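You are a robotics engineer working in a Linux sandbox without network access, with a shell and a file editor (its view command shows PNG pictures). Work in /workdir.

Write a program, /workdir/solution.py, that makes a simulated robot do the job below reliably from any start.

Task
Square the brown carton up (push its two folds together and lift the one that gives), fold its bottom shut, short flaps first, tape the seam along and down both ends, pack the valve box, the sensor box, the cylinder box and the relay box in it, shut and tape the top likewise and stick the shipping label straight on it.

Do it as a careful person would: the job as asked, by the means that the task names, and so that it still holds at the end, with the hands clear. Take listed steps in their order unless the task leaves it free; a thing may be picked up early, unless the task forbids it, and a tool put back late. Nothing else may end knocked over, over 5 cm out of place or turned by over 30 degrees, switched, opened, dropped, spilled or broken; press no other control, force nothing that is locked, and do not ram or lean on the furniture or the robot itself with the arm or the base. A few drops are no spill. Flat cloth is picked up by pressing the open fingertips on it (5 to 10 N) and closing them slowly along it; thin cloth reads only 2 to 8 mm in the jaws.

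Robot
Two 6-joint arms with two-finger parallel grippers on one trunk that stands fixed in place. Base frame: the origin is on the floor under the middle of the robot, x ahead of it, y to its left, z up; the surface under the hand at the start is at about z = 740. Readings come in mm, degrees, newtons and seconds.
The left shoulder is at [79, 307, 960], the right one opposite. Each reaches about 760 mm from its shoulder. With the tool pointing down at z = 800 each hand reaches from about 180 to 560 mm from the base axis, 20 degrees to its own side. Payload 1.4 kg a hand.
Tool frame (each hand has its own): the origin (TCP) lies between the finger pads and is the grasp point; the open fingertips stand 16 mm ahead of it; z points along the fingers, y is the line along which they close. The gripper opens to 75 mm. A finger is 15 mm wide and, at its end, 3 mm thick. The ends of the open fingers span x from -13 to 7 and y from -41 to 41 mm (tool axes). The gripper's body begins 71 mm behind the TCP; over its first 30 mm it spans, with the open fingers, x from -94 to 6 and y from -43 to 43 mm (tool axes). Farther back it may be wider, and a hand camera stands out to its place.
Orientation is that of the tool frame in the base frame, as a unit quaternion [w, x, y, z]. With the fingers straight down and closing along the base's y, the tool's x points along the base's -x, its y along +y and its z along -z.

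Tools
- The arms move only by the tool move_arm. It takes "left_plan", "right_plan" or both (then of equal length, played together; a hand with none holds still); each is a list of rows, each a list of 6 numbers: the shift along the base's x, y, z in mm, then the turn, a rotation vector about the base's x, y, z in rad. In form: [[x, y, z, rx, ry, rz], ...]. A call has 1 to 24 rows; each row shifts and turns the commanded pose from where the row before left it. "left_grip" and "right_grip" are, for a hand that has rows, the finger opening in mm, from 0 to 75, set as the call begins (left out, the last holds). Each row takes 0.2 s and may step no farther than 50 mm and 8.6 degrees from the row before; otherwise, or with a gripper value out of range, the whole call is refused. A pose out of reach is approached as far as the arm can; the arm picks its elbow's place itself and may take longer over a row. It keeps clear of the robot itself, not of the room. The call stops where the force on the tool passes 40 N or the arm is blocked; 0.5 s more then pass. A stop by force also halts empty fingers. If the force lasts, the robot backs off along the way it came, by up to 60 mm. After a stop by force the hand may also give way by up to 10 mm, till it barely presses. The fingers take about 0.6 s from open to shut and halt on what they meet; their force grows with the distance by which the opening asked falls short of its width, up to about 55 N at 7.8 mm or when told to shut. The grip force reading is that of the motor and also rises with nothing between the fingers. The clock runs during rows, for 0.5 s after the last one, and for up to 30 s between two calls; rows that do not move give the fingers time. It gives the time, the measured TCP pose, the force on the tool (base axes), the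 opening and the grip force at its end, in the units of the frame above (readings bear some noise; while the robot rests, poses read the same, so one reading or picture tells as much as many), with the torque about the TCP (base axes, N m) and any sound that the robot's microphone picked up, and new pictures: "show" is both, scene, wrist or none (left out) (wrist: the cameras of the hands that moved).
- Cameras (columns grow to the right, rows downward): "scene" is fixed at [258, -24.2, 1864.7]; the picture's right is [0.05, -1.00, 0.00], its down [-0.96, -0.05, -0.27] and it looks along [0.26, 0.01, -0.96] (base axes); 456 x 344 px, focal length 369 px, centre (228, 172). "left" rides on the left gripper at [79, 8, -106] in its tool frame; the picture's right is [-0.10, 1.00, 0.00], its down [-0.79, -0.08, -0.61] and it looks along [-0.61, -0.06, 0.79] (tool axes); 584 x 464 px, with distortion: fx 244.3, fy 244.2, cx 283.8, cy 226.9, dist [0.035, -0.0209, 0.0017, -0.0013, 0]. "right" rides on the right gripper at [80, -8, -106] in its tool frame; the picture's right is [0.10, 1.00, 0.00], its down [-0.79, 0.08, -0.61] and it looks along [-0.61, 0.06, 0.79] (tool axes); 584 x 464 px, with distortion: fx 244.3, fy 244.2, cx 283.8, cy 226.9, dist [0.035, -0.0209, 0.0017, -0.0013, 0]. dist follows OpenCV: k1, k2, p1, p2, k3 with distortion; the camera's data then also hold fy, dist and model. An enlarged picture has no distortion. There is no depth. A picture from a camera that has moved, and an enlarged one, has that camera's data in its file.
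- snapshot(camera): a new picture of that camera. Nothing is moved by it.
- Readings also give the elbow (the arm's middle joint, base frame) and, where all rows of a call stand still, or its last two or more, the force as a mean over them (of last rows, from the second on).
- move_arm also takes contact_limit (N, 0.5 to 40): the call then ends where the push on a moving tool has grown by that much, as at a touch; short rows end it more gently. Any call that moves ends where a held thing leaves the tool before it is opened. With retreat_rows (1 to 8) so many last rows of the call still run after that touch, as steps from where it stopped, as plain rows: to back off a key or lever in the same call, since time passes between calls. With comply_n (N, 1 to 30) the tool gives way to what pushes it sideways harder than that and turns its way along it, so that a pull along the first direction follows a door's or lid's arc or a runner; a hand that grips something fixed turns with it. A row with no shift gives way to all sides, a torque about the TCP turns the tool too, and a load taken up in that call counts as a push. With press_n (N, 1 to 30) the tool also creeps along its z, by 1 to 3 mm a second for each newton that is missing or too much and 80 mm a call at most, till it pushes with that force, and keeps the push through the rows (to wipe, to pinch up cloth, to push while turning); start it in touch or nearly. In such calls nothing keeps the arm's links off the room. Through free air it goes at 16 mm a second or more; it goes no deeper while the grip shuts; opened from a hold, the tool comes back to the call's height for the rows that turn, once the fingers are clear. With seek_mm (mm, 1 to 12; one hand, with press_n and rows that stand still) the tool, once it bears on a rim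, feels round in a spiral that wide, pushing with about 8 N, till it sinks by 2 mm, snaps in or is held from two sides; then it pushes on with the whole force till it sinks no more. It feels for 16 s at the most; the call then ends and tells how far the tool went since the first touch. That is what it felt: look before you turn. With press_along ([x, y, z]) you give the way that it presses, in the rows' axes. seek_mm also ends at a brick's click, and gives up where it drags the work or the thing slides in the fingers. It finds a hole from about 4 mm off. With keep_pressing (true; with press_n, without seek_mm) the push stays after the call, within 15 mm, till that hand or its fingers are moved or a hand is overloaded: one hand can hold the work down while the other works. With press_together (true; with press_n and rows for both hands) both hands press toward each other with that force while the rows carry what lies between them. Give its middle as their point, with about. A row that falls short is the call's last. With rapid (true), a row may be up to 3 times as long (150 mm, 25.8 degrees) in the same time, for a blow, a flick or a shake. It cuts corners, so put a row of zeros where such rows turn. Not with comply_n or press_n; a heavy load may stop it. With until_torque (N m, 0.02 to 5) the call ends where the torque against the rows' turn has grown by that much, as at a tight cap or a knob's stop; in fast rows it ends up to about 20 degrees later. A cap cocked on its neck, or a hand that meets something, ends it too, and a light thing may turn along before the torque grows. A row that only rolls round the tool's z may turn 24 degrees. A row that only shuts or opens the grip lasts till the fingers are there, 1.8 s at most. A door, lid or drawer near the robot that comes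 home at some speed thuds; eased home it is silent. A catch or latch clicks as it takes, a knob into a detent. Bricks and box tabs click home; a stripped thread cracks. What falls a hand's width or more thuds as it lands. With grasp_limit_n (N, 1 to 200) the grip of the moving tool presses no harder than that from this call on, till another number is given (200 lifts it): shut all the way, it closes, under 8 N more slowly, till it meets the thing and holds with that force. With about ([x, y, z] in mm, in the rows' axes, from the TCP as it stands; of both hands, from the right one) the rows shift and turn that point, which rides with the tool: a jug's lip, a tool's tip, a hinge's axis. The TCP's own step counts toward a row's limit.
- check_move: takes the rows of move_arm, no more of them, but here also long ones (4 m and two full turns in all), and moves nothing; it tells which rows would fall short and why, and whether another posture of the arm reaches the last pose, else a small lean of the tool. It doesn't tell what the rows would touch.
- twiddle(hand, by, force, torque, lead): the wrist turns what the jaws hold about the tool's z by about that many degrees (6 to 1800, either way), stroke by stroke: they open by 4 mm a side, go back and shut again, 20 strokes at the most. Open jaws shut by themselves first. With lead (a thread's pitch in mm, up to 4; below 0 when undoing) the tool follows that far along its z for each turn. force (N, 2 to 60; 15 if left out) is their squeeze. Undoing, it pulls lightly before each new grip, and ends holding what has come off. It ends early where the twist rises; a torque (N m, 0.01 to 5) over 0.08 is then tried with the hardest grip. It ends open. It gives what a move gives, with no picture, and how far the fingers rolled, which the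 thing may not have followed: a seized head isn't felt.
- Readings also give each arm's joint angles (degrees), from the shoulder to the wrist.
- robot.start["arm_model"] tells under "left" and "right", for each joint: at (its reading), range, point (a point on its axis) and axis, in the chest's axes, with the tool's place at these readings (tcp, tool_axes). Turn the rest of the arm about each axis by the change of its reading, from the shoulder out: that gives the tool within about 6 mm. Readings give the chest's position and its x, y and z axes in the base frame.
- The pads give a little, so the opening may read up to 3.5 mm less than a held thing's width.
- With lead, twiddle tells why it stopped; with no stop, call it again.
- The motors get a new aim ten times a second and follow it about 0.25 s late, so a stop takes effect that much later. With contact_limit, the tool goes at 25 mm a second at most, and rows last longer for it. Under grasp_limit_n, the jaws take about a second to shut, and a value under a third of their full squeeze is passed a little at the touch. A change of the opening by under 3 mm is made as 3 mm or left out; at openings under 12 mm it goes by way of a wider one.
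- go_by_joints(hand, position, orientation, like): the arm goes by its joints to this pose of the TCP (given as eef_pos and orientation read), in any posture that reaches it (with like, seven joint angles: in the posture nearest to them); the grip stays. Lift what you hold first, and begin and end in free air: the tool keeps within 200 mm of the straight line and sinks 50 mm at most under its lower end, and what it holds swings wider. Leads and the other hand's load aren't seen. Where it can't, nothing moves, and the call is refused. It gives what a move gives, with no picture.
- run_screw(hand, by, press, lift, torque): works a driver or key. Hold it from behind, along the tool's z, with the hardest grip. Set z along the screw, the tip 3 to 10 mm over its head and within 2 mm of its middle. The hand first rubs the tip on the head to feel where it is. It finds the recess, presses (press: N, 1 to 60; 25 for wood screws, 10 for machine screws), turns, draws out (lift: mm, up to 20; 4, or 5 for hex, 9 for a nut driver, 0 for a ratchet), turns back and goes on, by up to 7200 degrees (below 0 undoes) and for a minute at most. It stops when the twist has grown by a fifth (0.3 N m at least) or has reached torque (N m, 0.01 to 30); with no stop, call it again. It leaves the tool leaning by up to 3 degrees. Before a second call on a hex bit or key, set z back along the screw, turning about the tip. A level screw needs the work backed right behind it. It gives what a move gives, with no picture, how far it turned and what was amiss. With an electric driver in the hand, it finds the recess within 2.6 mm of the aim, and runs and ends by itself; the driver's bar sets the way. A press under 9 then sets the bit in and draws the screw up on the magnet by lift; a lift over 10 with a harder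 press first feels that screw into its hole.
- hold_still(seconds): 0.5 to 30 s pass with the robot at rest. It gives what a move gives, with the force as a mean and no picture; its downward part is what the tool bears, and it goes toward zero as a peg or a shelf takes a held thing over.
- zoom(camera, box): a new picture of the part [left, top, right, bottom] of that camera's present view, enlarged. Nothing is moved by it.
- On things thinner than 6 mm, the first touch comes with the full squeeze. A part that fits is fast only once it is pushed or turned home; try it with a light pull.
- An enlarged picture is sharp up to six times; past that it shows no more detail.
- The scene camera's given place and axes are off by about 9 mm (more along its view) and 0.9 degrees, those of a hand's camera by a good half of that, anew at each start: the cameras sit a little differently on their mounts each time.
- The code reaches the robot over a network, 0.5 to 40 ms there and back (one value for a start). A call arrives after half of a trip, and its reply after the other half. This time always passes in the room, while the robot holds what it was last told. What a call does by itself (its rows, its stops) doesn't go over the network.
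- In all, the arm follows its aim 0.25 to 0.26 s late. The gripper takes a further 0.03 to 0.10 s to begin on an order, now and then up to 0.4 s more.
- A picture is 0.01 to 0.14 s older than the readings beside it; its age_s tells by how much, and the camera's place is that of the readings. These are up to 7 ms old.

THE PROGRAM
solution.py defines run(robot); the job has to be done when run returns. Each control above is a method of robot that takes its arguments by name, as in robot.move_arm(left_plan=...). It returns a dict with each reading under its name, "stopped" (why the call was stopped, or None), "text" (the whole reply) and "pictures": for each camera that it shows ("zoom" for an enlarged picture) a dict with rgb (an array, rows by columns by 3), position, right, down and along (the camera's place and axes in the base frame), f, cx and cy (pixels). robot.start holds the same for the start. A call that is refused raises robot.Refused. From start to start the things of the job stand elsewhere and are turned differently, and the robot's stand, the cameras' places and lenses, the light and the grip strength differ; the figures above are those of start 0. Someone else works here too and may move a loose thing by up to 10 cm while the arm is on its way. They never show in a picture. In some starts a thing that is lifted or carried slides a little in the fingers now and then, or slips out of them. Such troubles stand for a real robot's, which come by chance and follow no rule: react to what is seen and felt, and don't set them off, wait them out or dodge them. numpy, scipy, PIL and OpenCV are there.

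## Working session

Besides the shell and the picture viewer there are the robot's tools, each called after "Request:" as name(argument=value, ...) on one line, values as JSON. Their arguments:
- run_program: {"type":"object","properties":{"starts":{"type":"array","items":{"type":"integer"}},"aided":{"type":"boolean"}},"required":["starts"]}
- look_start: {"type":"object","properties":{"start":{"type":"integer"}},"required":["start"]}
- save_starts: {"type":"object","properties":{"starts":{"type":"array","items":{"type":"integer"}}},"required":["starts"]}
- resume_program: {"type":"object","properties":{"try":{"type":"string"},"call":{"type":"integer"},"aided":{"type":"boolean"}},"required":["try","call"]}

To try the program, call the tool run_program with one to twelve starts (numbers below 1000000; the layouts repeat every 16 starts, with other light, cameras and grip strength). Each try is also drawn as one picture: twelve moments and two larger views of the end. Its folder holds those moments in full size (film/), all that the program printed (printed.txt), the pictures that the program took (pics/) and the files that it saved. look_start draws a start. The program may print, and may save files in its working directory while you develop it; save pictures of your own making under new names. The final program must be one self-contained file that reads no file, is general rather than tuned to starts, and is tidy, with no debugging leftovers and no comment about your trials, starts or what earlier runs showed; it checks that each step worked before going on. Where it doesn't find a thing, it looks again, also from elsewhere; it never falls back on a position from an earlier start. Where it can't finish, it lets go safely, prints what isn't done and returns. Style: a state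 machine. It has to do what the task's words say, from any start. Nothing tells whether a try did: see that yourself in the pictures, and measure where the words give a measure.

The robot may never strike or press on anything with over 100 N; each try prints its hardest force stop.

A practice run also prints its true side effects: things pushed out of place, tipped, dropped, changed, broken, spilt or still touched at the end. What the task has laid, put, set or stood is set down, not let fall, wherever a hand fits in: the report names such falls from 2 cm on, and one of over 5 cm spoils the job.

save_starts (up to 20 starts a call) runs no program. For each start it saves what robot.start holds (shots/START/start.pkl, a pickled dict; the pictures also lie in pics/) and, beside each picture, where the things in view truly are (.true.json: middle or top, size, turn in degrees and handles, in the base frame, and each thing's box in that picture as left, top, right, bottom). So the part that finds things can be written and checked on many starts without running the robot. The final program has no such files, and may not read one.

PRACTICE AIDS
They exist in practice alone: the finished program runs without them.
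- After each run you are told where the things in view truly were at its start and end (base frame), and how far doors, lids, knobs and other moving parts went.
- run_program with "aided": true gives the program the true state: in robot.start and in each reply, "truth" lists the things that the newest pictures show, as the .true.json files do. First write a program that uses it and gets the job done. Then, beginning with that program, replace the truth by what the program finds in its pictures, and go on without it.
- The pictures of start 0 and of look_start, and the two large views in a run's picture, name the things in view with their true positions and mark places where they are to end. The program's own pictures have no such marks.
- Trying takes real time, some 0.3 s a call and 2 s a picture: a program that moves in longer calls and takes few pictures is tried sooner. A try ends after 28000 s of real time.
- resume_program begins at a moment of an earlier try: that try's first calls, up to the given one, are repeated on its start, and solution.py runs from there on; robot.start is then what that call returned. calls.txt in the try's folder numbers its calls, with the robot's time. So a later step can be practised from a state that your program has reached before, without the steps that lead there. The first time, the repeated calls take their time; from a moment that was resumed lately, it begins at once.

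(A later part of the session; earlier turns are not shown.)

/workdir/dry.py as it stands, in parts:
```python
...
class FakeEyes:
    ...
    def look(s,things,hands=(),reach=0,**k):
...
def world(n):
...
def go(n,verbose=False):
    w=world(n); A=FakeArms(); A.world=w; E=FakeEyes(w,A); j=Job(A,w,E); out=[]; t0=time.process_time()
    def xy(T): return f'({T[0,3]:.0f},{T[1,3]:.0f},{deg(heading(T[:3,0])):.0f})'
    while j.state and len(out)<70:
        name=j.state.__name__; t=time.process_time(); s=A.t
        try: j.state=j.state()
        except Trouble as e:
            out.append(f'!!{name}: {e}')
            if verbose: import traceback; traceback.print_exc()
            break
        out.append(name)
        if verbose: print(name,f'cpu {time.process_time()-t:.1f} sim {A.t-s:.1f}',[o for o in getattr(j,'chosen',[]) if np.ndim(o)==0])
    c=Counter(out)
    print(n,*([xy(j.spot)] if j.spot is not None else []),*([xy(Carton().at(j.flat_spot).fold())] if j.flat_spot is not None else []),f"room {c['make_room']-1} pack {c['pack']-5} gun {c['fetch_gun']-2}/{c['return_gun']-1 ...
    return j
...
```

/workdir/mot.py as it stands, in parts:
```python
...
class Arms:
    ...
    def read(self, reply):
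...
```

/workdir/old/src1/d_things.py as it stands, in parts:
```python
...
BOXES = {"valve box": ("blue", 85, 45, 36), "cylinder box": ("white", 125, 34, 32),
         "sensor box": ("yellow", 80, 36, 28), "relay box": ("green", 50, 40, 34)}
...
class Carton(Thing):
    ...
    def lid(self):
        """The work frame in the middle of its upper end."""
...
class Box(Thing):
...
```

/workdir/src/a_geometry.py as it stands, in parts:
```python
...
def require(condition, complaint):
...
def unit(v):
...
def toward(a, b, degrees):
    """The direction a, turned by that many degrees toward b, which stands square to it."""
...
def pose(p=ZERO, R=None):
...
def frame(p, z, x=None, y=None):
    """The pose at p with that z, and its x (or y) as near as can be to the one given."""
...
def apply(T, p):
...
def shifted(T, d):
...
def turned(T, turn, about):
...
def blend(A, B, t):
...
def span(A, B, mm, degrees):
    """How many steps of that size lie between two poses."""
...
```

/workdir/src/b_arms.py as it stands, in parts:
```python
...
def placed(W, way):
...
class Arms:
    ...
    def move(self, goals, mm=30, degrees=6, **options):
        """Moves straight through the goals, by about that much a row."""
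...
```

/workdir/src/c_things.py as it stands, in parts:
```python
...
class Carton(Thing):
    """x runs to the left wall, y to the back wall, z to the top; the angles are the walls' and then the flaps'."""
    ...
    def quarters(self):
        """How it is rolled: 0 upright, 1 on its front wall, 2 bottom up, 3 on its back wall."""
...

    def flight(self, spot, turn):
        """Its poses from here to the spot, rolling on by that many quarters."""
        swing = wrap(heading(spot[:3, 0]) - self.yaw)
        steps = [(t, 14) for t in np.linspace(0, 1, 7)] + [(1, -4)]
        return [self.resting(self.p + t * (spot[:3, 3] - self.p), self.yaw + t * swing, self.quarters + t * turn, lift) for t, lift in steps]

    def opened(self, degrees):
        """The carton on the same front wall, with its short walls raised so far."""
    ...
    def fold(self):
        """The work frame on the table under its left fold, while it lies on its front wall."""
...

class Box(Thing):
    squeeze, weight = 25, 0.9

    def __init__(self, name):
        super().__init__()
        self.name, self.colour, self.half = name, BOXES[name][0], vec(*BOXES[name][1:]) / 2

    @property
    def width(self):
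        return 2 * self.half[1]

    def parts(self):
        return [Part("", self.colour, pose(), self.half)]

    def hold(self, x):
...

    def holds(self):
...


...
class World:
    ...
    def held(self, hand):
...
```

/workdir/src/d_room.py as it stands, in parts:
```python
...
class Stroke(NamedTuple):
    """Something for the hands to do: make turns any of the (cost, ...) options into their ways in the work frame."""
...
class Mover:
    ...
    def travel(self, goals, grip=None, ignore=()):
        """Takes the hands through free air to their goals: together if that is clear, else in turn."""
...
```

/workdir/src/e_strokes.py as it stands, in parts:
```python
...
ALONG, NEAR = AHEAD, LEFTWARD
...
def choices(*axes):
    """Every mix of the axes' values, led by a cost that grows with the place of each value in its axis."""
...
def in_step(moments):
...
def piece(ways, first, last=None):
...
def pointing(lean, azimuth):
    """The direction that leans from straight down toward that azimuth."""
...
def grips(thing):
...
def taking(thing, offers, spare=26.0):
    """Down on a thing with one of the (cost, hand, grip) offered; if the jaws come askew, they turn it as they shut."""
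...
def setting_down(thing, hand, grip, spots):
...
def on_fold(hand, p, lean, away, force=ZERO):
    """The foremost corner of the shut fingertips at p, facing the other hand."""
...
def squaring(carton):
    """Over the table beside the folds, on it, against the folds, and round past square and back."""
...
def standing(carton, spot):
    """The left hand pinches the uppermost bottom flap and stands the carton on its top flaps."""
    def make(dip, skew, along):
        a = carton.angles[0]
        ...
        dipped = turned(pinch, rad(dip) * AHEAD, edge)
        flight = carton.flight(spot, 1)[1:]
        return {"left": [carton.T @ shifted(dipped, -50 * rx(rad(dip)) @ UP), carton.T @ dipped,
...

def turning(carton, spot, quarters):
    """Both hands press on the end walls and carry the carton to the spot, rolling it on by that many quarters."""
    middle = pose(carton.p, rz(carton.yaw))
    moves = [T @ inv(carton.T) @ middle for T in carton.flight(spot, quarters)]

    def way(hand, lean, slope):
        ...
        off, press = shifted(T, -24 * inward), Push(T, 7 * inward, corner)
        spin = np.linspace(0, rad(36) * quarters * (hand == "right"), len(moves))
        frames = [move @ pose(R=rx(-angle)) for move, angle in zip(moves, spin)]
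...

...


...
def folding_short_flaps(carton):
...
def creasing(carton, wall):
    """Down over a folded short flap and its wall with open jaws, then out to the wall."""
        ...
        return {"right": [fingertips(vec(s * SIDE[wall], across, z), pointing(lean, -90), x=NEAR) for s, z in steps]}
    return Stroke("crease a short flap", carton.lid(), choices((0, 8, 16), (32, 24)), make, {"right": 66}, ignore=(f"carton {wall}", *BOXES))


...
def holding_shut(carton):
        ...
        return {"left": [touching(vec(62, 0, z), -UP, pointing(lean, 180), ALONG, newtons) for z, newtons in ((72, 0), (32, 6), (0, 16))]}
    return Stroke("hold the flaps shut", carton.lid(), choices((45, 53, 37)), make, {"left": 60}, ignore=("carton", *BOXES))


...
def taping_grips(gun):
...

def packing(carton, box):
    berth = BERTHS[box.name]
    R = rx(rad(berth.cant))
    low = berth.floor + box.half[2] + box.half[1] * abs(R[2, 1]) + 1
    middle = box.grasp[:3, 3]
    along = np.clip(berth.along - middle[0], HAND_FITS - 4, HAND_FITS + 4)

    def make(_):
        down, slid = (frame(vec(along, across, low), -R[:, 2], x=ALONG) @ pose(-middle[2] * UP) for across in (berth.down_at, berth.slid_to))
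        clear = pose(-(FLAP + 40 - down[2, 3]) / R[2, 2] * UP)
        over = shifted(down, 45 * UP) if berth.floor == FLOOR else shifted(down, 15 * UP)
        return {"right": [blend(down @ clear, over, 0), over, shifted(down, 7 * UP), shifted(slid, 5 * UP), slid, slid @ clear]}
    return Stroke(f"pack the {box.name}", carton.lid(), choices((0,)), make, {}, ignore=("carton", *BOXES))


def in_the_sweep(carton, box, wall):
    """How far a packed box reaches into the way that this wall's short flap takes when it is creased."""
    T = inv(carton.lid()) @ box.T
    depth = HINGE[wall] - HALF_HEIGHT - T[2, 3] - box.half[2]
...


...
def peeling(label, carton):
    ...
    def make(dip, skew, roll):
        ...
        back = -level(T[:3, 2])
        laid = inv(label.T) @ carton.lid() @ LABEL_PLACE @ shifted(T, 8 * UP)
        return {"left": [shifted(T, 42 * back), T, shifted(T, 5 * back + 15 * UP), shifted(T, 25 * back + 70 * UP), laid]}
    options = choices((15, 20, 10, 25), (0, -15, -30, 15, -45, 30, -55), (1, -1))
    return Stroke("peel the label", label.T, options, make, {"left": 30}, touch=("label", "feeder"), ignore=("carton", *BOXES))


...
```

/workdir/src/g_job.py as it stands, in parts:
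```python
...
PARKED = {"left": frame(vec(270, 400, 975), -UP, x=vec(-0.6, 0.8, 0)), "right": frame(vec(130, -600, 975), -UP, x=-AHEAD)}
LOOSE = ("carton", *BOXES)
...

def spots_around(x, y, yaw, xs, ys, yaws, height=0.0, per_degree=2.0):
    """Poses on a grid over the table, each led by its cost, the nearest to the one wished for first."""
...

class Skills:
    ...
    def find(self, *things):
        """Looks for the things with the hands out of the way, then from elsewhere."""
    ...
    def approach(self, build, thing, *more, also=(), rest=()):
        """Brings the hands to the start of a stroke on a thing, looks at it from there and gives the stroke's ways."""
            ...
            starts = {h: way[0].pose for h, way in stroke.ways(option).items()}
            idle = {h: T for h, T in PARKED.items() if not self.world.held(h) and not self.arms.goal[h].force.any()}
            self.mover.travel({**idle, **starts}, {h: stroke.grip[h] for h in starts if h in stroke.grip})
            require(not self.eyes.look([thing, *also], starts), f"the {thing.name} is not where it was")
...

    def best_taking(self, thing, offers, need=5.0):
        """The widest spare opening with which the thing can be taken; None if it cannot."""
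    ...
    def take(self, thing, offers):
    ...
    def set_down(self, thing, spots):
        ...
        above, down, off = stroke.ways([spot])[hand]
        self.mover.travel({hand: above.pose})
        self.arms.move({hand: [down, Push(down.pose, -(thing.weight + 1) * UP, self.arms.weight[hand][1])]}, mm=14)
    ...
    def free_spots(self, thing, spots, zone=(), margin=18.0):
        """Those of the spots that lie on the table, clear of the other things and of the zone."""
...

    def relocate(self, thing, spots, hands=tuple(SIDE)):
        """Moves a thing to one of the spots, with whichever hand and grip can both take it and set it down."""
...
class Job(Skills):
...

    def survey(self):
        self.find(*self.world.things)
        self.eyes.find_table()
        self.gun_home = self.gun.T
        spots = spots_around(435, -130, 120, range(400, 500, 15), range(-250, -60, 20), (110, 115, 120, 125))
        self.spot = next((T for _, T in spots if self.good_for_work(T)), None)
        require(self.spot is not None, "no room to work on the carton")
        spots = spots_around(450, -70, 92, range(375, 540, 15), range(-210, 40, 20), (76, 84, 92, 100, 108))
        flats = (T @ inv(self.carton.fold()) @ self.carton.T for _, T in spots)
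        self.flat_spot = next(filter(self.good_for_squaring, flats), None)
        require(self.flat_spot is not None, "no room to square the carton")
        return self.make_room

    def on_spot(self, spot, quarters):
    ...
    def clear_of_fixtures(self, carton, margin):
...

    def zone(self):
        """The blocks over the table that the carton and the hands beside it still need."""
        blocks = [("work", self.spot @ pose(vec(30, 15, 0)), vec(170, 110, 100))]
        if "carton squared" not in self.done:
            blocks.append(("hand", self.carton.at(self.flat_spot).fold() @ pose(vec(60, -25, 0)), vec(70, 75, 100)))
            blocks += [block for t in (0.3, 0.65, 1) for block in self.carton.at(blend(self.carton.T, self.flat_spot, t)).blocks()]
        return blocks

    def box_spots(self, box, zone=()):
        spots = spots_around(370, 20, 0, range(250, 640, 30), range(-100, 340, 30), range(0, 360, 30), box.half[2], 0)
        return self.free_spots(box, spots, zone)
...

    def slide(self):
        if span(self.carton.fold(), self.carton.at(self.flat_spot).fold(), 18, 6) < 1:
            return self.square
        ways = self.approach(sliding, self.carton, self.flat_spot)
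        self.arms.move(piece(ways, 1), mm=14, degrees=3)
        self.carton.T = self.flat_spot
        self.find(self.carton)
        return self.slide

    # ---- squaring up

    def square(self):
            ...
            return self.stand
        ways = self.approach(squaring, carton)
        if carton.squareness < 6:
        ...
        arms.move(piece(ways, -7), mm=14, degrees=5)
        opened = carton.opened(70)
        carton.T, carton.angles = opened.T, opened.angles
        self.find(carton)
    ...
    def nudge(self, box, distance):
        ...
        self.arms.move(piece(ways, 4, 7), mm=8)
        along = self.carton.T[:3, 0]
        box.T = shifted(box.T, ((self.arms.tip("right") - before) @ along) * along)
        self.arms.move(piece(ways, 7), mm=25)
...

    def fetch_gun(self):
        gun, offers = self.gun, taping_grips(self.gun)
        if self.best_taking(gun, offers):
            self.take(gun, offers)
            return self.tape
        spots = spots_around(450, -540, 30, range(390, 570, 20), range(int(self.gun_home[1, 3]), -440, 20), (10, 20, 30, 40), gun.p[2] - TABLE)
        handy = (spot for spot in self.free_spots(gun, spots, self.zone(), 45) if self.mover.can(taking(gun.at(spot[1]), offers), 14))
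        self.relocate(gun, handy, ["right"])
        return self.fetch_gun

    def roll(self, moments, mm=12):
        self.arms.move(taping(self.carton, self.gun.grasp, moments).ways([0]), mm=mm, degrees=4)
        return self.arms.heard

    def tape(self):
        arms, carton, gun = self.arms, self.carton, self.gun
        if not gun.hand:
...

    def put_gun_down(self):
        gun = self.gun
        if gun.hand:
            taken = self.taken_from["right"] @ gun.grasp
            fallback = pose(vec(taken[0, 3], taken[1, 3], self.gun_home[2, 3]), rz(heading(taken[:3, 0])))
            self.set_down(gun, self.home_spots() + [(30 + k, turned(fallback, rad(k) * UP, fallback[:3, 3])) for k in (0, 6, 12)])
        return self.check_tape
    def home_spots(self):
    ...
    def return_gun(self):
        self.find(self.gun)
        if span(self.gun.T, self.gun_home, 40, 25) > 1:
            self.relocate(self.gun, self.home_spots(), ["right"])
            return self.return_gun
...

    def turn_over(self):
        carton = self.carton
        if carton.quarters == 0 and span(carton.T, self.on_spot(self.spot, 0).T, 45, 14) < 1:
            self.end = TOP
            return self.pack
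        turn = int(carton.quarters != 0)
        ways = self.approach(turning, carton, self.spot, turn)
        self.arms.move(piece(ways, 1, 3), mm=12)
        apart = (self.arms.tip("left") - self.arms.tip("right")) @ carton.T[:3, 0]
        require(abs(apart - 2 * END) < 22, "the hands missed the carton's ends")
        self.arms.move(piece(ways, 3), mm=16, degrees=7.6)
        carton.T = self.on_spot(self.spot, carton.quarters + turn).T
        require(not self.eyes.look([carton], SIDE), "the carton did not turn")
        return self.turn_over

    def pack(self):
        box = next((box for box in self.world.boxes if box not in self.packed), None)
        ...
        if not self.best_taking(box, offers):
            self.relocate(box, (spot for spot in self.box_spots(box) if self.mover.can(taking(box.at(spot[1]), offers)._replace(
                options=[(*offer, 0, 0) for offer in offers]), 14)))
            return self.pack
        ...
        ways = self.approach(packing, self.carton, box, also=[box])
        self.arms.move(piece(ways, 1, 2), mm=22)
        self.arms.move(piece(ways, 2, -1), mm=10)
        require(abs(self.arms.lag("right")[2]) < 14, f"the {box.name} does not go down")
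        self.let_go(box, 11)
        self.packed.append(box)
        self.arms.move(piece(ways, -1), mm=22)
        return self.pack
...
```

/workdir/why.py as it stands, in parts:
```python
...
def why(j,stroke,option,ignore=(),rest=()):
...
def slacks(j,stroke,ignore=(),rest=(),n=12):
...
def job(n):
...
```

```bash
cd /workdir; export OMP_NUM_THREADS=1 OPENBLAS_NUM_THREADS=1; cat > t.py <<'EOF'
from why import *
for n,spot,f in ((4,(415,-170),(435,-170,92)),(6,(415,-170),(420,-195,90)),(11,(430,-130),(430,-10,85)),(12,(415,-190),(430,-150,85))):
    j=job(n); j.spot=pose(vec(*spot,TABLE),rz(rad(120)))
    T=pose(vec(*f[:2],TABLE),rz(rad(f[2])))@inv(j.carton.fold())@j.carton.T
    flat=j.carton.at(T)
    print(n,[j.clear_of_fixtures(c,4) for c in (flat,flat.opened(125))])
    s=squaring(flat); o=slacks(j,s,LOOSE,n=3)
    if not j.mover.can(s,8,LOOSE): why(j,s,o,LOOSE)
    s=standing(flat.at(T @ pose(-25 * AHEAD)).opened(70), j.spot); o=slacks(j,s,LOOSE,n=3)
    if not j.mover.can(s,0,LOOSE): why(j,s,o,LOOSE)
EOF
python3 t.py
```

```text
4 [np.True_, np.False_]
square the carton [(-65, [24, 20]), (-65, [0, 20]), (-65, [12, 20])]
0 left m28 q[43. 54. 84. -1. 78. 50.] feeder #8 18 | right m17 q[-40.  57.  62.  55.  66. -32.] tape gun roll#17 77 | arms 364
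1 left m28 q[43. 58. 84. -5. 78. 50.] feeder #8 -10 | right m18 q[-40.  60.  64.  51.  66. -32.] tape gun roll#17 56 | arms 371
2 left m26 q[44. 60. 80. -3. 79. 51.] feeder #23 -2 | right m21 q[-38.  58.  69.  48.  66. -31.] tape gun roll#22 64 | arms 356
3 left m26 q[44. 60. 80. -3. 79. 51.] feeder #23 -2 | right m20 q[-38.  56.  69.  50.  66. -31.] tape gun roll#17 73 | arms 358
4 left m26 q[44. 60. 80. -3. 79. 51.] feeder #23 -2 | right m19 q[-38.  56.  66.  54.  64. -32.] tape gun roll#17 86 | arms 358
5 left m26 q[44. 60. 80. -3. 79. 51.] feeder #23 -2 | right m16 q[-39.  56.  59.  64.  61. -34.] tape gun roll#17 106 | arms 352
6 left m26 q[44. 60. 80. -3. 79. 51.] feeder #23 -2 | right m13 q[-38.  57.  53.  74.  56. -36.] tape gun roll#22 130 | arms 337
7 left m27 q[43. 60. 83. -9. 74. 50.] feeder #23 -6 | right m5 q[-36.  57.  51.  83.  50. -39.] tape gun roll#22 158 | arms 308
8 left m29 q[ 41.  62.  86. -19.  66.  50.] feeder #23 -11 | right m4 q[-31.  53.  58.  84.  44. -41.] table#18 169 | arms 260
9 left m29 q[ 39.  64.  87. -27.  60.  50.] feeder #23 -15 | right m20 q[-25.  44.  77.  68.  42. -31.] table#18 163 | arms 205
10 left m29 q[ 39.  64.  87. -27.  60.  50.] feeder #23 -15 | right m31 q[-19.  40.  90.  53.  42. -23.] table#18 137 | arms 153
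11 left m29 q[ 39.  64.  87. -27.  60.  50.] feeder #23 -15 | right m16 q[-26.  45.  74.  72.  43. -33.] table#18 166 | arms 217
12 left m29 q[ 41.  61.  85. -16.  69.  50.] feeder #23 -9 | right m1 q[-33.  56.  53.  87.  45. -42.] table#18 169 | arms 274
13 left m29 q[ 42.  59.  86. -11.  73.  50.] label #23 -14 | right m0 q[-37.  60.  45.  88.  50. -41.] tape gun roll#22 155 | arms 327
14 left m31 q[41. 51. 90. -6. 74. 49.] label #21 21 | right m-18 q[-39.  72.  14. 106.  52. -42.] chest#33 151 | arms 366
stand the carton up [(9, [15, 62, 15]), (8, [15, 62, 35]), (8, [15, 55, 15])]
6 [np.True_, np.False_]
square the carton [(-68, [24, 20]), (-68, [0, 20]), (-68, [12, 20])]
0 left m26 q[46. 56. 80.  1. 79. 51.] label #8 31 | right m18 q[-44.  56.  65.  55.  65. -35.] tape gun roll#14 39 | arms 355
1 left m26 q[46. 60. 80. -3. 79. 51.] label #8 19 | right m19 q[-44.  59.  67.  51.  65. -35.] tape gun roll#14 22 | arms 363
2 left m24 q[47. 62. 76. -1. 79. 52.] label #8 21 | right m22 q[-43.  56.  72.  48.  66. -34.] tape gun roll#16 33 | arms 348
3 left m24 q[47. 62. 76. -1. 79. 52.] label #8 21 | right m22 q[-43.  55.  71.  50.  66. -34.] tape gun roll#14 41 | arms 349
4 left m24 q[47. 62. 76. -1. 79. 52.] label #8 21 | right m20 q[-43.  54.  69.  54.  64. -35.] tape gun roll#14 51 | arms 350
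5 left m24 q[47. 62. 76. -1. 79. 52.] label #8 21 | right m17 q[-43.  55.  62.  64.  61. -37.] tape gun roll#14 73 | arms 350
6 left m24 q[47. 62. 76. -1. 79. 52.] label #8 21 | right m13 q[-42.  56.  56.  75.  57. -39.] tape gun roll#14 106 | arms 337
7 left m25 q[46. 62. 79. -7. 75. 51.] label #8 18 | right m4 q[-40.  55.  54.  84.  51. -43.] tape gun roll#18 134 | arms 308
8 left m27 q[ 44.  63.  82. -17.  67.  50.] label #8 14 | right m3 q[-36.  52.  62.  85.  44. -44.] tape gun roll#31 160 | arms 260
9 left m28 q[ 42.  65.  84. -25.  61.  51.] label #8 13 | right m18 q[-30.  42.  80.  70.  43. -35.] chest#30 150 | arms 205
10 left m28 q[ 42.  65.  84. -25.  61.  51.] label #8 13 | right m32 q[-24.  38.  93.  55.  42. -27.] table#18 137 | arms 153
11 left m28 q[ 42.  65.  84. -25.  61.  51.] label #8 13 | right m15 q[-31.  43.  77.  73.  43. -37.] chest#30 152 | arms 217
12 left m27 q[ 44.  63.  82. -15.  69.  50.] label #8 15 | right m0 q[-38.  54.  57.  88.  45. -45.] tape gun roll#18 152 | arms 274
13 left m27 q[ 45.  60.  83. -10.  73.  50.] label #8 17 | right m0 q[-41.  58.  48.  88.  51. -44.] tape gun roll#18 131 | arms 327
14 left m29 q[44. 53. 86. -4. 75. 49.] label #8 32 | right m-19 q[-44.  71.  15. 107.  53. -45.] tape gun roll#10 143 | arms 360
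stand the carton up [(3, [15, 62, 35]), (3, [15, 62, 15]), (3, [15, 55, 35])]
11 [np.True_, np.False_]
square the carton [(-44, [24, 0]), (-44, [24, 20]), (-44, [24, 8])]
0 left m40 q[ 25.  41. 109.  -5.  62.  30.] feeder #5 -9 | right m32 q[-22.  43.  91.  50.  76.  -7.] tape gun roll#17 42 | arms 388
1 left m40 q[ 25.  46. 109. -10.  62.  30.] feeder #19 -28 | right m32 q[-22.  47.  93.  45.  76.  -7.] tape gun roll#17 20 | arms 388
2 left m40 q[ 27.  46. 108. -10.  63.  31.] feeder #19 -32 | right m33 q[-20.  46.  94.  44.  76.  -5.] tape gun roll#22 25 | arms 360
3 left m40 q[ 27.  46. 108. -10.  63.  31.] feeder #19 -32 | right m33 q[-20.  44.  94.  46.  76.  -5.] tape gun roll#22 37 | arms 360
4 left m40 q[ 27.  46. 108. -10.  63.  31.] feeder #19 -32 | right m32 q[-20.  42.  93.  50.  74.  -5.] tape gun roll#17 52 | arms 358
5 left m40 q[ 27.  46. 108. -10.  63.  31.] feeder #19 -32 | right m31 q[-21.  41.  90.  55.  69.  -7.] tape gun roll#17 73 | arms 352
6 left m40 q[ 27.  46. 108. -10.  63.  31.] feeder #19 -32 | right m27 q[-20.  39.  88.  61.  63.  -7.] tape gun roll#22 99 | arms 336
7 left m40 q[ 25.  48. 108. -13.  58.  30.] feeder #19 -35 | right m24 q[-18.  37.  88.  64.  55.  -7.] board#31 117 | arms 307
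8 left m40 q[ 23.  51. 108. -19.  48.  29.] feeder #19 -38 | right m28 q[-12.  36.  91.  60.  45.  -2.] board#31 111 | arms 259
9 left m39 q[ 21.  54. 107. -23.  41.  29.] feeder #21 -44 | right m34 q[-4. 33. 96. 49. 45. 10.] board#31 105 | arms 204
10 left m39 q[ 21.  54. 107. -23.  41.  29.] feeder #21 -44 | right m36 q[  3.  35. 100.  37.  46.  19.] board#31 97 | arms 152
11 left m39 q[ 21.  54. 107. -23.  41.  29.] feeder #21 -44 | right m34 q[-5. 34. 96. 51. 45.  7.] board#31 107 | arms 216
12 left m40 q[ 24.  50. 108. -17.  51.  29.] feeder #19 -37 | right m25 q[-14.  37.  90.  63.  47.  -5.] board#31 113 | arms 274
13 left m40 q[ 24.  47. 109. -13.  56.  29.] feeder #19 -31 | right m22 q[-19.  38.  86.  66.  54.  -8.] board#31 119 | arms 326
14 left m41 q[ 22.  40. 110.  -6.  57.  27.] feeder #4 -13 | right m13 q[-23.  38.  79.  75.  58. -12.] board#31 136 | arms 372
stand the carton up [(2, [15, 62, 35]), (2, [15, 55, 35]), (2, [15, 55, 15])]
12 [np.True_, np.True_]
square the carton [(-30, [12, 20]), (-32, [24, 20]), (-34, [0, 20])]
0 left m21 q[38. 60. 71. 18. 65. 45.] label #21 3 | right m30 q[-42.  43.  89.  41.  66. -28.] tape gun roll#17 71 | arms 388
1 left m21 q[38. 63. 71. 14. 65. 45.] feeder #23 -23 | right m31 q[-42.  47.  90.  36.  66. -28.] tape gun roll#17 47 | arms 388
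2 left m20 q[40. 65. 67. 15. 66. 47.] feeder #23 -23 | right m33 q[-41.  45.  94.  34.  66. -26.] tape gun roll#17 49 | arms 360
3 left m20 q[40. 65. 67. 15. 66. 47.] feeder #23 -23 | right m33 q[-41.  43.  93.  36.  66. -26.] tape gun roll#17 59 | arms 360
4 left m20 q[40. 65. 67. 15. 66. 47.] feeder #23 -23 | right m32 q[-41.  42.  91.  40.  65. -27.] tape gun roll#17 73 | arms 358
5 left m20 q[40. 65. 67. 15. 66. 47.] feeder #23 -23 | right m29 q[-41.  42.  87.  49.  61. -29.] tape gun roll#17 94 | arms 352
6 left m20 q[40. 65. 67. 15. 66. 47.] feeder #23 -23 | right m27 q[-40.  41.  83.  58.  56. -31.] tape gun roll#17 120 | arms 337
7 left m21 q[38. 65. 71.  9. 61. 46.] feeder #23 -29 | right m22 q[-38.  40.  81.  66.  50. -33.] chest#30 138 | arms 308
8 left m23 q[37. 66. 75. -1. 53. 47.] feeder #23 -30 | right m21 q[-33.  38.  85.  67.  42. -32.] chest#30 136 | arms 261
9 left m24 q[35. 67. 77. -9. 47. 48.] label #24 -30 | right m35 q[-25.  31.  98.  52.  42. -21.] chest#30 137 | arms 207
10 left m24 q[35. 67. 77. -9. 47. 48.] label #24 -30 | right m39 q[-18.  30. 107.  37.  42. -11.] chest#30 133 | arms 155
11 left m24 q[35. 67. 77. -9. 47. 48.] label #24 -30 | right m32 q[-27.  32.  95.  56.  42. -23.] chest#30 138 | arms 218
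12 left m23 q[37. 65. 74.  2. 55. 47.] feeder #23 -30 | right m19 q[-35.  40.  82.  69.  43. -34.] chest#30 137 | arms 275
13 left m23 q[37. 64. 74.  8. 60. 45.] feeder #23 -30 | right m19 q[-39.  42.  78.  69.  49. -35.] chest#30 141 | arms 327
14 left m24 q[36. 57. 76. 14. 61. 44.] label #19 1 | right m11 q[-42.  43.  68.  77.  52. -36.] tape gun roll#12 160 | arms 373
stand the carton up [(2, [15, 62, 35]), (2, [15, 55, 35]), (2, [15, 55, 15])]
```

```bash
cd /workdir; ls -d runs/05*; sed -n 1,60p runs/051_start*/solution.py | head -70 | cut -c1-240; echo ......; cat runs/027_start5/solution.py | cut -c1-240 | head -40
```

```text
runs/050_start5
runs/051_start5
runs/052_start5
import sys; sys.path.insert(0,'/workdir')
from xdev import *
def run(robot):
    x=X(robot); A,M,C=x.A,x.M,x.C; d,n=x.frame(); T=x.robot.truth
    def lab():
        for k,t in T.items():
            if 'label' in k and 'feeder' not in k: log('   ',x.robot.n,x.B@(vec(*t['centre'])-x.o),t['yaw'],t['tilt'],t['foot_top_z'],A.opening('left'))
    def put(inc,sk,s,z=0,ds=0):
        h=rz(rad(sk))@-d; return frame(x.P(36+ds,42,z),toward(h,-UP,inc),y=s*UP)@pose(vec(3,0,0)-TIP)
    o=15,-15,1; G=A.aim('left')
    A.move({'right':shifted(A.aim('right'),vec(0,-80,60))})
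    R=lambda s,h,F=0,k=42: Push(fingertips(x.P(s,k,h),toward(-UP,d,20)-.3*n,x=n),-F*UP)
    M.travel({'right':R(-80,40).pose},{'right':0}); C.say(); d,n=x.frame()
    def z(p=None,size=230):
        p=A.tip('left')+30*A.now('left')[:3,2]; zoom_at(x.robot,x.robot.snapshot(camera='right')['pictures']['right'],p,size,'right'); lab()
    A.move({'left':shifted(G,vec(-15,0,60))},mm=8); lab(); x.robot.snapshot(camera='left')
    M.travel({'left':put(*o,z=90)}); A.settle('left'); z(); x.robot.snapshot(camera='left')
    for h in (40,20,6): A.move({'left':put(*o,z=h)},mm=8); x.state(h); z()
    A.move({'right':[R(-30,25),R(-30,3),R(-30,3,7)]},mm=15); x.state('press'); z()
    A.grip('left',12); z()
    A.move({'left':put(*o,z=8,ds=30)},mm=6); x.state(); z()
    A.move({'left':put(*o,z=50,ds=100)},mm=15); x.state(); lab(); x.robot.snapshot(camera='left')
    A.move({'right':[R(-30,20),R(5,20),R(5,3),R(5,3,7),R(5,20),R(40,20),R(40,3),R(40,3,7),R(40,30),R(-100,60)]},mm=15); lab(); x.shot(size=300); x.robot.snapshot(camera='left'); C.say()
......
import sys; sys.path.insert(0,'/workdir')
from dev import *
def run(robot):
    robot=Spy(robot); A=DevArms(robot); cam=robot.snapshot(camera='scene')['pictures']['scene']
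    C=TrueCarton(robot).say()
    def shot(): zoom_at(robot,cam,vec(420,-80,880),520)
    pl,pr=tipnow(A,'left'),tipnow(A,'right'); log(pl,pr,A.now['right'][:3,2])
    L=lambda p,t: tip(p,vec(.3,-np.sin(np.radians(t)),-np.cos(np.radians(t))),y=vec(0,1,0))
    R=lambda p,t: tip(p,vec(.3,np.sin(np.radians(t)),-np.cos(np.radians(t))),y=vec(0,1,0))
    hinge=vec(pr[0],pr[1],743); r=pr[2]-743
    def go(d,tl,dy=0):
        a=np.radians(d)
        A.move({'left':L(pl+vec(0,-dy,0),tl),'right':R(hinge+r*vec(0,-np.cos(a),np.sin(a))+vec(0,6-dy,0),50)},mm=10,deg=4); C.say(f'{d}')
    go(90,50,20)
    for d in (100,110,120,128): go(d,55,30)
    shot()
    go(105,55,30); go(75,55,30); A.wait(2); C.say('free')
    A.move({'left':shifted(A.aim['left'],vec(0,20,20)),'right':shifted(A.aim['right'],vec(0,-50,60))})
    A.move({'left':shifted(A.aim['left'],vec(-60,40,150))}); C.say(); shot()
```

```bash
cd /workdir; export OMP_NUM_THREADS=1 OPENBLAS_NUM_THREADS=1; cat > ed.py <<'EOF'
"""helpers for editing the sources"""
import re,glob
def _f(n): return glob.glob(f'/workdir/src/{n}_*.py')[0] if len(n)==1 else n
def rep(n,a,b):
    f=_f(n); s=open(f).read(); assert s.count(a)==1,(s.count(a),a); open(f,'w').write(s.replace(a,b))
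def fun(n,new,name=None,after=None):
    """replace (or add after another) a function / method / class"""
    f=_f(n); s=open(f).read(); new=new.strip('\n')
    name=name or re.search(r'(?:def|class) (\w+)',new).group(1); key=after or name
    ind=re.match(' *',new).group(0) if new else ' *'
    ms=list(re.finditer(rf'^({ind})(?:def|class) {key}\b.*\n',s,re.M)); assert len(ms)==1,(key,len(ms)); m=ms[0]; ind=m.group(1)
    e=m.end()+re.match(rf'(?:\n*{ind} +\S.*\n)*',s[m.end():]).end(); gap='\n' if ind else '\n\n'
    s=s[:e]+gap+new+'\n'+s[e:] if after else (s[:m.start()]+new+'\n'+s[e:] if new else s[:m.start()-len(gap)]+s[e:])
    open(f,'w').write(s)
EOF
python3 - <<'EOF'
from ed import *
fun('e','''
def squaring(carton, goal):
    """Down beside the folds, against them and round to square; then along to the goal, on past square and back."""
    drift = inv(carton.fold()) @ goal

    def make(left_lean, left_away, right_lean, right_away):
        def moment(degrees, newtons, out=0.0, up=0.0):
            lifted = np.interp(degrees, (45, 70), (0, 1))
            radius, proud = np.interp(degrees, (25, 85), (150, 137)), np.interp(degrees, (25, 85), (0, BOARD))
            left = vec(0, 0, BOARD + 7 * lifted)
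            right = vec(-2 * HALF_LENGTH, 0, BOARD) + radius * toward(-ALONG, UP, degrees) + proud * toward(-UP, -ALONG, degrees)
            force = newtons * unit(left - right)
            down = 5 * (1 - lifted) if newtons else 0
            leans = np.interp(degrees, (95, 130), (left_lean, 58)), np.interp(degrees, (10, 80, 110), (15, right_lean, 45))
            return {"left": on_fold("left", left + vec(out, 0, up), leans[0], left_away, vec(-force[0], 0, -down)),
                    "right": on_fold("right", right + vec(-out, 0, up), leans[1], right_away, force)}
        first = max(carton.squareness, 2)
        arc = [m for m in ((7, 22), (14, 15), (25, 8), (40, 5), (58, 4), (70, 4)) if m[0] > first]
        here = in_step([moment(*m) for m in ((first, 0, 14, 30), (first, 0, 14), (first, 5), *arc)])
        there = in_step([moment(*m) for m in ((88, 4), (110, 3), (132, 3), (105, 0), (80, 0), (66, 0, 8), (66, 0, 25, 30))])
        return {h: here[h] + placed(drift, there[h]) for h in SIDE}
    options = choices((38, 28), (12, 26, 38), (42, 28), (8, 22))
    return Stroke("square the carton", carton.fold(), options, make, SHUT, ("table",), ("carton",))
''')
fun('e','''
def packing(carton, box):
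    berth = BERTHS[box.name]
    R = rx(rad(berth.cant))
    low = berth.floor + box.half[2] + box.half[1] * abs(R[2, 1]) + 1
    middle = box.grasp[:3, 3]
    along = np.clip(berth.along - middle[0], HAND_FITS - 4, HAND_FITS + 4)

    def make(lean):
        down, slid = (frame(vec(along, across, low), -R[:, 2], x=ALONG) @ pose(-middle[2] * UP) for across in (berth.down_at, berth.slid_to))
        palm = apply(down, -85 * UP)[1]
        over, inside = (frame(vec(along, palm / k, z), pointing(lean / 3 * k, -90), x=ALONG) for k, z in ((3, FLAP + 45), (1, 10)))
        return {"right": [over, inside, shifted(down, 22 * UP), shifted(down, 7 * UP), shifted(slid, 5 * UP), slid, slid @ pose(-35 * UP), over]}
    return Stroke(f"pack the {box.name}", carton.lid(), choices((0, 8, 16)), make, {}, ignore=("carton", "table", *BOXES))
''')
fun('g','''
    def survey(self):
        self.find(*self.world.things)
        self.eyes.find_table()
        self.gun_home = self.gun.T
        spots = spots_around(435, -130, 120, range(400, 500, 15), range(-250, -60, 20), (110, 115, 120, 125))
        self.spot = first_spot(spots, self.good_for_work, "work on the carton")
        folds = range(330, 540, 15), range(-270, 40, 20), range(76, 125, 8)
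        self.open_spot = first_spot(spots_around(450, -70, 92, *folds), self.good_for_standing, "stand the carton up")
        self.flat_spot = first_spot(spots_around(*self.open_spot[:2, 3], 92, *folds), self.good_for_squaring, "square the carton")
        return self.make_room
''')
fun('g','''
    def flat_at(self, fold):
        return self.carton.at(fold @ inv(self.carton.fold()) @ self.carton.T)

    def lies_on_table(self, carton):
        return min(apply(carton.T, vec(s, 0, 0))[0] for s in (-200, 200)) > self.world.near + 25

    def good_for_standing(self, fold):
        flat = self.flat_at(fold)
        stroke = squaring(flat, fold)
        return (self.lies_on_table(flat) and self.clear_of_fixtures(flat.opened(130), 6)
                and self.mover.can(stroke._replace(make=lambda *option: piece(stroke.make(*option), -7)), 10, LOOSE)
                and self.mover.can(standing(flat.opened(70), self.spot), 2, LOOSE))

    def good_for_squaring(self, fold):
        flat = self.flat_at(fold)
        on_the_way = [self.carton.at(blend(self.carton.T, flat.T, t)) for t in (0.35, 0.7, 1)]
        return (self.lies_on_table(flat) and all(self.clear_of_fixtures(c, -4) for c in on_the_way)
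                and self.mover.can(squaring(flat, self.open_spot), 10, LOOSE))
''',name='good_for_squaring')
fun('g','''
def first_spot(spots, good, purpose):
    spot = next((T for _, T in spots if good(T)), None)
    require(spot is not None, f"no room to {purpose}")
    return spot
''',after='spots_around')
fun('g','''
    def zone(self):
        """The blocks over the table that the carton and the hands beside it still need."""
        blocks = [("work", self.spot @ pose(vec(30, 15, 0)), vec(170, 110, 100))]
        if "carton squared" not in self.done:
            blocks += [("hand", fold @ pose(vec(45, -25, 0)), vec(55, 70, 100)) for fold in (self.flat_spot, self.open_spot)]
            folds = [blend(self.carton.fold(), self.flat_spot, t) for t in (0.3, 0.65, 1)] + [self.open_spot]
            blocks += [block for fold in folds for block in self.flat_at(fold).blocks()]
        return blocks
''')
fun('g','''
    def slide(self):
        if span(self.carton.fold(), self.flat_spot, 25, 8) < 1 and self.mover.can(squaring(self.carton, self.open_spot)):
            return self.square
        goal = self.flat_at(self.flat_spot).T
        ways = self.approach(sliding, self.carton, goal)
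        self.arms.move(piece(ways, 1), mm=14, degrees=3)
        self.carton.T = goal
        self.find(self.carton)
        return self.slide
''')
rep('g','self.approach(squaring, carton)','self.approach(squaring, carton, self.open_spot)')
rep('g','''        opened = carton.opened(70)
''','''        opened = self.flat_at(self.open_spot).opened(70)
''')
fun('g','''
    def go(self, goals, grip=None):
        """Takes these hands to their goals, and an idle one out of the way."""
        idle = {h: T for h, T in PARKED.items() if not self.world.held(h) and not self.arms.goal[h].force.any()}
        self.mover.travel({**idle, **goals}, grip)

    def park(self):
        self.go({})
''',name='park')
rep('g','''            idle = {h: T for h, T in PARKED.items() if not self.world.held(h) and not self.arms.goal[h].force.any()}
            self.mover.travel({**idle, **starts}, {h''','''            self.go(starts, {h''')
rep('g','self.mover.travel({hand: above.pose})','self.go({hand: above.pose})')
rep('g','''        self.arms.move(piece(ways, 1, 2), mm=22)
        self.arms.move(piece(ways, 2, -1), mm=10)''','''        self.arms.move(piece(ways, 1, 3), mm=22)
        self.arms.move(piece(ways, 3, -2), mm=10)''')
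rep('g','''        self.packed.append(box)
        self.arms.move(piece(ways, -1), mm=22)''','''        self.packed.append(box)
        self.arms.move(piece(ways, -2), mm=22)''')
rep('dry.py','[xy(Carton().at(j.flat_spot).fold())]','[xy(j.flat_spot),xy(j.open_spot)]')
EOF
python3 dry.py | sort -n
```

```text
0 (430,-130,120) (450,-70,92) (450,-70,92) room 3 pack -5 gun -1/-1 sim 204 calls 95 pics 38 cpu 2 !!put_gun_down: no clear way to set the tape gun down
1 (430,-130,120) (450,-70,92) (450,-70,92) room 2 pack -5 gun -1/-1 sim 220 calls 100 pics 49 cpu 3 !!pack: no clear way to take the valve box
2 (430,-130,120) (450,-70,92) (450,-70,92) room 1 pack -5 gun -1/-1 sim 204 calls 91 pics 47 cpu 3 !!pack: no clear way to take the valve box
3 (430,-130,120) (435,-30,76) (450,-70,92) room 0 pack 2 gun 0/0 sim 490 calls 212 pics 96 cpu 9 stick_label
4 (415,-170,120) (420,-230,92) (435,-230,84) room 2 pack -5 gun -1/-1 sim 182 calls 86 pics 36 cpu 6 !!put_gun_down: no clear way to set the tape gun down
5 (430,-130,120) (435,-50,84) (450,-70,92) room 0 pack 3 gun 0/0 sim 488 calls 222 pics 98 cpu 10 stick_label
6 (415,-170,120) (390,-110,92) (390,-110,100) room 3 pack -5 gun -1/-1 sim 234 calls 109 pics 51 cpu 5 !!pack: no clear way to take the valve box
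7 (460,-130,120) (450,-70,92) (450,-70,92) room 1 pack -5 gun 0/-1 sim 221 calls 100 pics 49 cpu 3 !!pack: no clear way to take the valve box
8 (430,-130,120) (450,-70,92) (450,-70,92) room 2 pack -5 gun -1/-1 sim 218 calls 100 pics 49 cpu 4 !!pack: no clear way to take the valve box
9 (430,-130,120) (435,-70,92) (435,-70,92) room 2 pack 2 gun 0/0 sim 509 calls 231 pics 100 cpu 10 stick_label
10 (445,-130,120) (450,-70,92) (450,-70,92) room 2 pack -5 gun -1/-1 sim 165 calls 79 pics 34 cpu 2 !!tape: no clear way to steady the carton
11 (430,-130,120) (390,-90,84) (420,-130,92) room 1 pack 3 gun 0/0 sim 515 calls 230 pics 100 cpu 13 stick_label
12 (415,-190,120) (420,-210,92) (420,-210,92) room 2 pack -5 gun -1/-1 sim 224 calls 100 pics 49 cpu 9 !!pack: no clear way to take the valve box
13 (430,-130,120) (450,-70,92) (450,-70,92) room 2 pack -5 gun -1/-1 sim 215 calls 100 pics 49 cpu 3 !!pack: no clear way to take the valve box
14 (430,-130,120) (435,-90,92) (435,-90,92) room 1 pack -5 gun -1/-1 sim 203 calls 91 pics 47 cpu 3 !!pack: no clear way to take the valve box
15 (430,-130,120) (450,-70,92) (450,-70,92) room 1 pack 3 gun 0/0 sim 511 calls 232 pics 100 cpu 11 stick_label
```

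```bash
cd /workdir; export OMP_NUM_THREADS=1 OPENBLAS_NUM_THREADS=1; python3 - <<'EOF'
from ed import *
fun('g','''
    def round_trips(self, thing, offers, spots):
        """Those of the (cost, hand, grip) that can both take the thing and set it down at one of the spots."""
        return [(cost, hand, grip) for cost, hand, grip in offers if self.mover.can(taking(thing, [(0, hand, grip)], 14), -4)
                and self.mover.can(setting_down(thing, hand, grip, spots), 8)]

    def relocate(self, thing, spots, hands=tuple(SIDE)):
        spots = list(itertools.islice(spots, 70))
        self.take(thing, self.round_trips(thing, [(cost, hand, grip) for hand in hands for cost, grip in grips(thing)], spots))
        self.set_down(thing, spots)
''',name='relocate')
fun('g','''
    def fetch_gun(self):
        gun = self.gun
        self.gun_spots = spots_near(self.gun_home if self.gun_is_home() else gun.T)
        offers = self.round_trips(gun, taping_grips(gun), self.gun_spots)
        if self.best_taking(gun, offers):
            self.take(gun, offers)
            return self.tape
        spots = spots_around(450, -560, 30, range(390, 570, 20), range(int(self.gun_home[1, 3]), -440, 20), (10, 20, 30, 40), gun.p[2] - TABLE)
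        free = self.free_spots(gun, spots, self.zone(), 45)
        self.relocate(gun, (spot for spot in free if self.handy(gun.at(spot[1]), taping_grips(gun))), ["right"])
        return self.fetch_gun

    def gun_is_home(self):
        return span(self.gun.T, self.gun_home, 40, 25) < 1
''')
fun('g','''
    def handy(self, thing, offers):
        """Whether the thing can be taken there easily, with the jaws square to it."""
        return self.mover.can(taking(thing, offers)._replace(options=[(*offer, 0, 0) for offer in offers]), 16)
''',after='best_taking')
fun('g','''
    def put_gun_down(self):
        if self.gun.hand:
            self.set_down(self.gun, self.gun_spots)
        return self.check_tape
''')
fun('g','',name='home_spots')
fun('g','''
def spots_near(T):
    """Poses that still count as that place, each led by its cost."""
    return [(abs(turn) / 2 + norm(shift) / 3, shifted(turned(T, rad(turn) * UP, T[:3, 3]), shift))
            for turn in (0, 7, -7, 14, -14, 19) for shift in (ZERO, vec(-14, 10, 0), vec(-24, 16, 0))]
''',after='spots_around')
rep('g','''        if span(self.gun.T, self.gun_home, 40, 25) > 1:
            self.relocate(self.gun, self.home_spots(), ["right"])''','''        if not self.gun_is_home():
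            self.relocate(self.gun, spots_near(self.gun_home), ["right"])''')
rep('g','''if self.mover.can(taking(box.at(spot[1]), offers)._replace(
                options=[(*offer, 0, 0) for offer in offers]), 14)))''','''if self.handy(box.at(spot[1]), offers)))''')
rep('g','''        folds = range(330''','''        spots = spots_around(440, -240, 112, range(400, 500, 15), range(-270, -100, 20), (96, 104, 112, 120))
        self.packing_spot = first_spot(spots, self.good_for_packing, "pack the carton")
        folds = range(330''')
fun('g','''
    def good_for_packing(self, spot):
        carton = self.on_spot(spot, 0)
        strokes = [turning(self.on_spot(self.spot, 3), spot, 1), folding_short_flaps(carton), *(creasing(carton, wall) for wall in SIDE)]
        return spot[0, 3] > self.world.near + 80 and self.clear_of_fixtures(carton, 18) and all(self.mover.can(s, 10, LOOSE) for s in strokes)
''',after='good_for_work')
fun('g','''
    def turn_over(self):
        carton = self.carton
        if carton.quarters == 0:
            self.end = TOP
            return self.pack
        spot = self.packing_spot if carton.quarters == 3 else self.spot
        ways = self.approach(turning, carton, spot)
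        self.arms.move(piece(ways, 1, 3), mm=12)
        apart = (self.arms.tip("left") - self.arms.tip("right")) @ carton.T[:3, 0]
        require(abs(apart - 2 * END) < 22, "the hands missed the carton's ends")
        self.arms.move(piece(ways, 3), mm=16, degrees=7.6)
        carton.T = self.on_spot(spot, carton.quarters + 1).T
        require(not self.eyes.look([carton], SIDE), "the carton did not turn")
        return self.turn_over
''')
rep('g','spot, 1), folding_short','spot), folding_short')
rep('e','def turning(carton, spot, quarters):','def turning(carton, spot):')
rep('e','rolling it on by that many quarters."""','rolling it on by a quarter."""')
rep('e','carton.flight(spot, quarters)','carton.flight(spot)'); rep('e','carton.flight(spot, 1)','carton.flight(spot)')
rep('e','rad(36) * quarters * ','rad(36) * ')
rep('c','def flight(self, spot, turn):','def flight(self, spot):'); rep('c','rolling on by that many quarters','rolling on by a quarter'); rep('c','self.quarters + t * turn','self.quarters + t')
rep('dry.py','xy(j.open_spot)]','xy(j.open_spot),xy(j.packing_spot)]')
EOF
python3 dry.py | sort -n
```

```text
0 (430,-130,120) (450,-70,92) (450,-70,92) (445,-250,112) room 3 pack 4 gun 1/1 sim 576 calls 276 pics 111 cpu 9 stick_label
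1 (430,-130,120) (450,-70,92) (450,-70,92) (445,-250,112) room 2 pack 4 gun 0/0 sim 525 calls 247 pics 104 cpu 8 stick_label
2 (430,-130,120) (450,-70,92) (450,-70,92) (445,-250,112) room 1 pack 4 gun 0/0 sim 507 calls 238 pics 102 cpu 9 stick_label
3 (430,-130,120) (435,-30,76) (450,-70,92) (430,-210,120) room 0 pack 2 gun 0/0 sim 483 calls 212 pics 96 cpu 12 stick_label
4 (415,-170,120) (420,-230,92) (435,-230,84) (445,-250,112) room 2 pack 3 gun 1/1 sim 519 calls 245 pics 101 cpu 17 !!peel_label: no clear route for the arm
5 (430,-130,120) (435,-50,84) (450,-70,92) (430,-170,112) room 0 pack 3 gun 0/0 sim 493 calls 221 pics 98 cpu 17 stick_label
6 (415,-170,120) (390,-110,92) (390,-110,100) (445,-250,112) room 3 pack 1 gun 0/0 sim 496 calls 229 pics 100 cpu 7 stick_label
7 (460,-130,120) (450,-70,92) (450,-70,92) (460,-250,112) room 1 pack 4 gun 1/1 sim 550 calls 257 pics 107 cpu 9 stick_label
8 (430,-130,120) (450,-70,92) (450,-70,92) (445,-250,112) room 2 pack 4 gun 0/0 sim 532 calls 248 pics 104 cpu 11 stick_label
9 (430,-130,120) (435,-70,92) (435,-70,92) (445,-250,112) room 2 pack 2 gun 0/0 sim 508 calls 230 pics 100 cpu 8 stick_label
10 (445,-130,120) (450,-70,92) (450,-70,92) (445,-250,112) room 2 pack 4 gun 1/1 sim 559 calls 268 pics 109 cpu 11 stick_label
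11 (430,-130,120) (390,-90,84) (420,-130,92) (460,-230,112) room 1 pack 3 gun 0/0 sim 507 calls 230 pics 100 cpu 13 stick_label
12 (415,-190,120) (420,-210,92) (420,-210,92) (415,-250,112) room 2 pack 4 gun 0/0 sim 543 calls 247 pics 104 cpu 15 stick_label
13 (430,-130,120) (450,-70,92) (450,-70,92) (445,-230,112) room 2 pack 3 gun 0/0 sim 509 calls 239 pics 102 cpu 10 stick_label
14 (430,-130,120) (435,-90,92) (435,-90,92) (445,-250,112) room 1 pack 3 gun 0/0 sim 493 calls 229 pics 100 cpu 7 stick_label
15 (430,-130,120) (450,-70,92) (450,-70,92) (445,-250,112) room 1 pack 3 gun 0/0 sim 502 calls 230 pics 100 cpu 7 stick_label
```

```bash
cd /workdir; export OMP_NUM_THREADS=1 OPENBLAS_NUM_THREADS=1; python3 - <<'EOF'
from ed import *
rep('e','shifted(T, 8 * UP)','shifted(T, 30 * UP)')
rep('e','touch=("label", "feeder"), ignore=("carton", *BOXES))','touch=("label", "feeder"))')
s=open('src/e_strokes.py').read().replace('("carton", *BOXES)','("carton",)').replace('(f"carton {wall}", *BOXES)','(f"carton {wall}",)').replace('T = inv(carton.lid()) @ box.T','T = box.stowed'); open('src/e_strokes.py','w').write(s)
rep('e','def in_the_sweep(carton, box, wall)','def in_the_sweep(box, wall)')
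s=open('src/g_job.py').read().replace('in_the_sweep(carton, ','in_the_sweep('); open('src/g_job.py','w').write(s)
rep('g','''        along = self.carton.T[:3, 0]
        box.T = shifted(box.T, ((self.arms.tip("right") - before) @ along) * along)''','''        box.stowed = shifted(box.stowed, ((self.arms.tip("right") - before) @ self.carton.T[:3, 0]) * ALONG)''')
rep('g','''        self.packed.append(box)
''','''        box.T, box.stowed = None, inv(self.carton.lid()) @ box.T
        self.packed.append(box)
''')
rep('c','''vec(*BOXES[name][1:]) / 2
''','''vec(*BOXES[name][1:]) / 2
        self.stowed = None
''')
rep('c','''class Box(Thing):
''','''class Box(Thing):
    """Once it is packed, stowed is its pose in the frame of the carton's lid."""
''')
EOF
python3 why.py 4 peel 2>&1 | tail -22 | cut -c1-200;  python3 dry.py 6 11 12 7 10 3
```

```text
pack cpu 0.0 sim 0.0 [8]
fold_short_flaps cpu 0.2 sim 9.8 [55, 180, 37, 0.5]
crease cpu 0.1 sim 11.3 [0, 32]
crease cpu 0.0 sim 9.4 [0]
crease cpu 0.0 sim 12.5 [0, 32]
crease cpu 0.0 sim 0.0 [0, 32]
fold_long_flaps cpu 0.2 sim 11.4 [40, 155, 110]
fetch_gun cpu 0.0 sim 8.4 ['right', 0, 0]
tape cpu 0.3 sim 48.2 [70, 55, 130]
put_gun_down cpu 0.5 sim 16.3 [70, 55, 130]
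check_tape cpu 0.0 sim 2.8 [70, 55, 130]
return_gun cpu 0.1 sim 12.4 ['right', 0, 0]
return_gun cpu 0.0 sim 2.1 ['right', 0, 0]
peel the label [(13, [25, -55, -1]), (13, [25, -45, -1]), (13, [25, -30, -1]), (13, [25, -15, -1]), (12, [20, -55, -1]), (12, [20, -45, -1]), (12, [20, -30, -1]), (12, [20, -15, -1]), (12, [15, -55, -
0 left m7 q[ 36.  50. 136. -81.  99.  92.] carton front wall#2 28
1 left m15 q[ 35.  52. 126. -73.  98.  92.] carton left wall#30 12
2 left m17 q[ 35.  48. 128. -71.  98.  92.] carton left wall#30 23
3 left m24 q[ 36.  33. 135. -64.  99.  92.] carton front wall#4 42
4 left m35 q[ 43.  42. 119. -53.  59.  81.] carton back flap 1#0 12
peel_label cpu 0.2 sim 9.5 [15, -15, -1]
stick_label cpu 0.1 sim 21.0 [25, -60, 135]
4 (415,-170,120) (420,-230,92) (435,-230,84) (445,-250,112) room 2 pack 3 gun 1/1 sim 550 calls 257 pics 107 cpu 12 stick_label
6 (415,-170,120) (390,-110,92) (390,-110,100) (445,-250,112) room 3 pack 1 gun 0/0 sim 495 calls 229 pics 100 cpu 7 stick_label
11 (430,-130,120) (390,-90,84) (420,-130,92) (460,-230,112) room 1 pack 3 gun 0/0 sim 509 calls 230 pics 100 cpu 12 stick_label
12 (415,-190,120) (420,-210,92) (420,-210,92) (415,-250,112) room 2 pack 4 gun 0/0 sim 544 calls 247 pics 104 cpu 13 stick_label
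7 (460,-130,120) (450,-70,92) (450,-70,92) (460,-250,112) room 1 pack 4 gun 1/1 sim 551 calls 257 pics 107 cpu 8 stick_label
10 (445,-130,120) (450,-70,92) (450,-70,92) (445,-250,112) room 2 pack 4 gun 1/1 sim 562 calls 268 pics 109 cpu 10 stick_label
3 (430,-130,120) (435,-30,76) (450,-70,92) (430,-210,120) room 0 pack 2 gun 0/0 sim 483 calls 212 pics 96 cpu 12 stick_label
```

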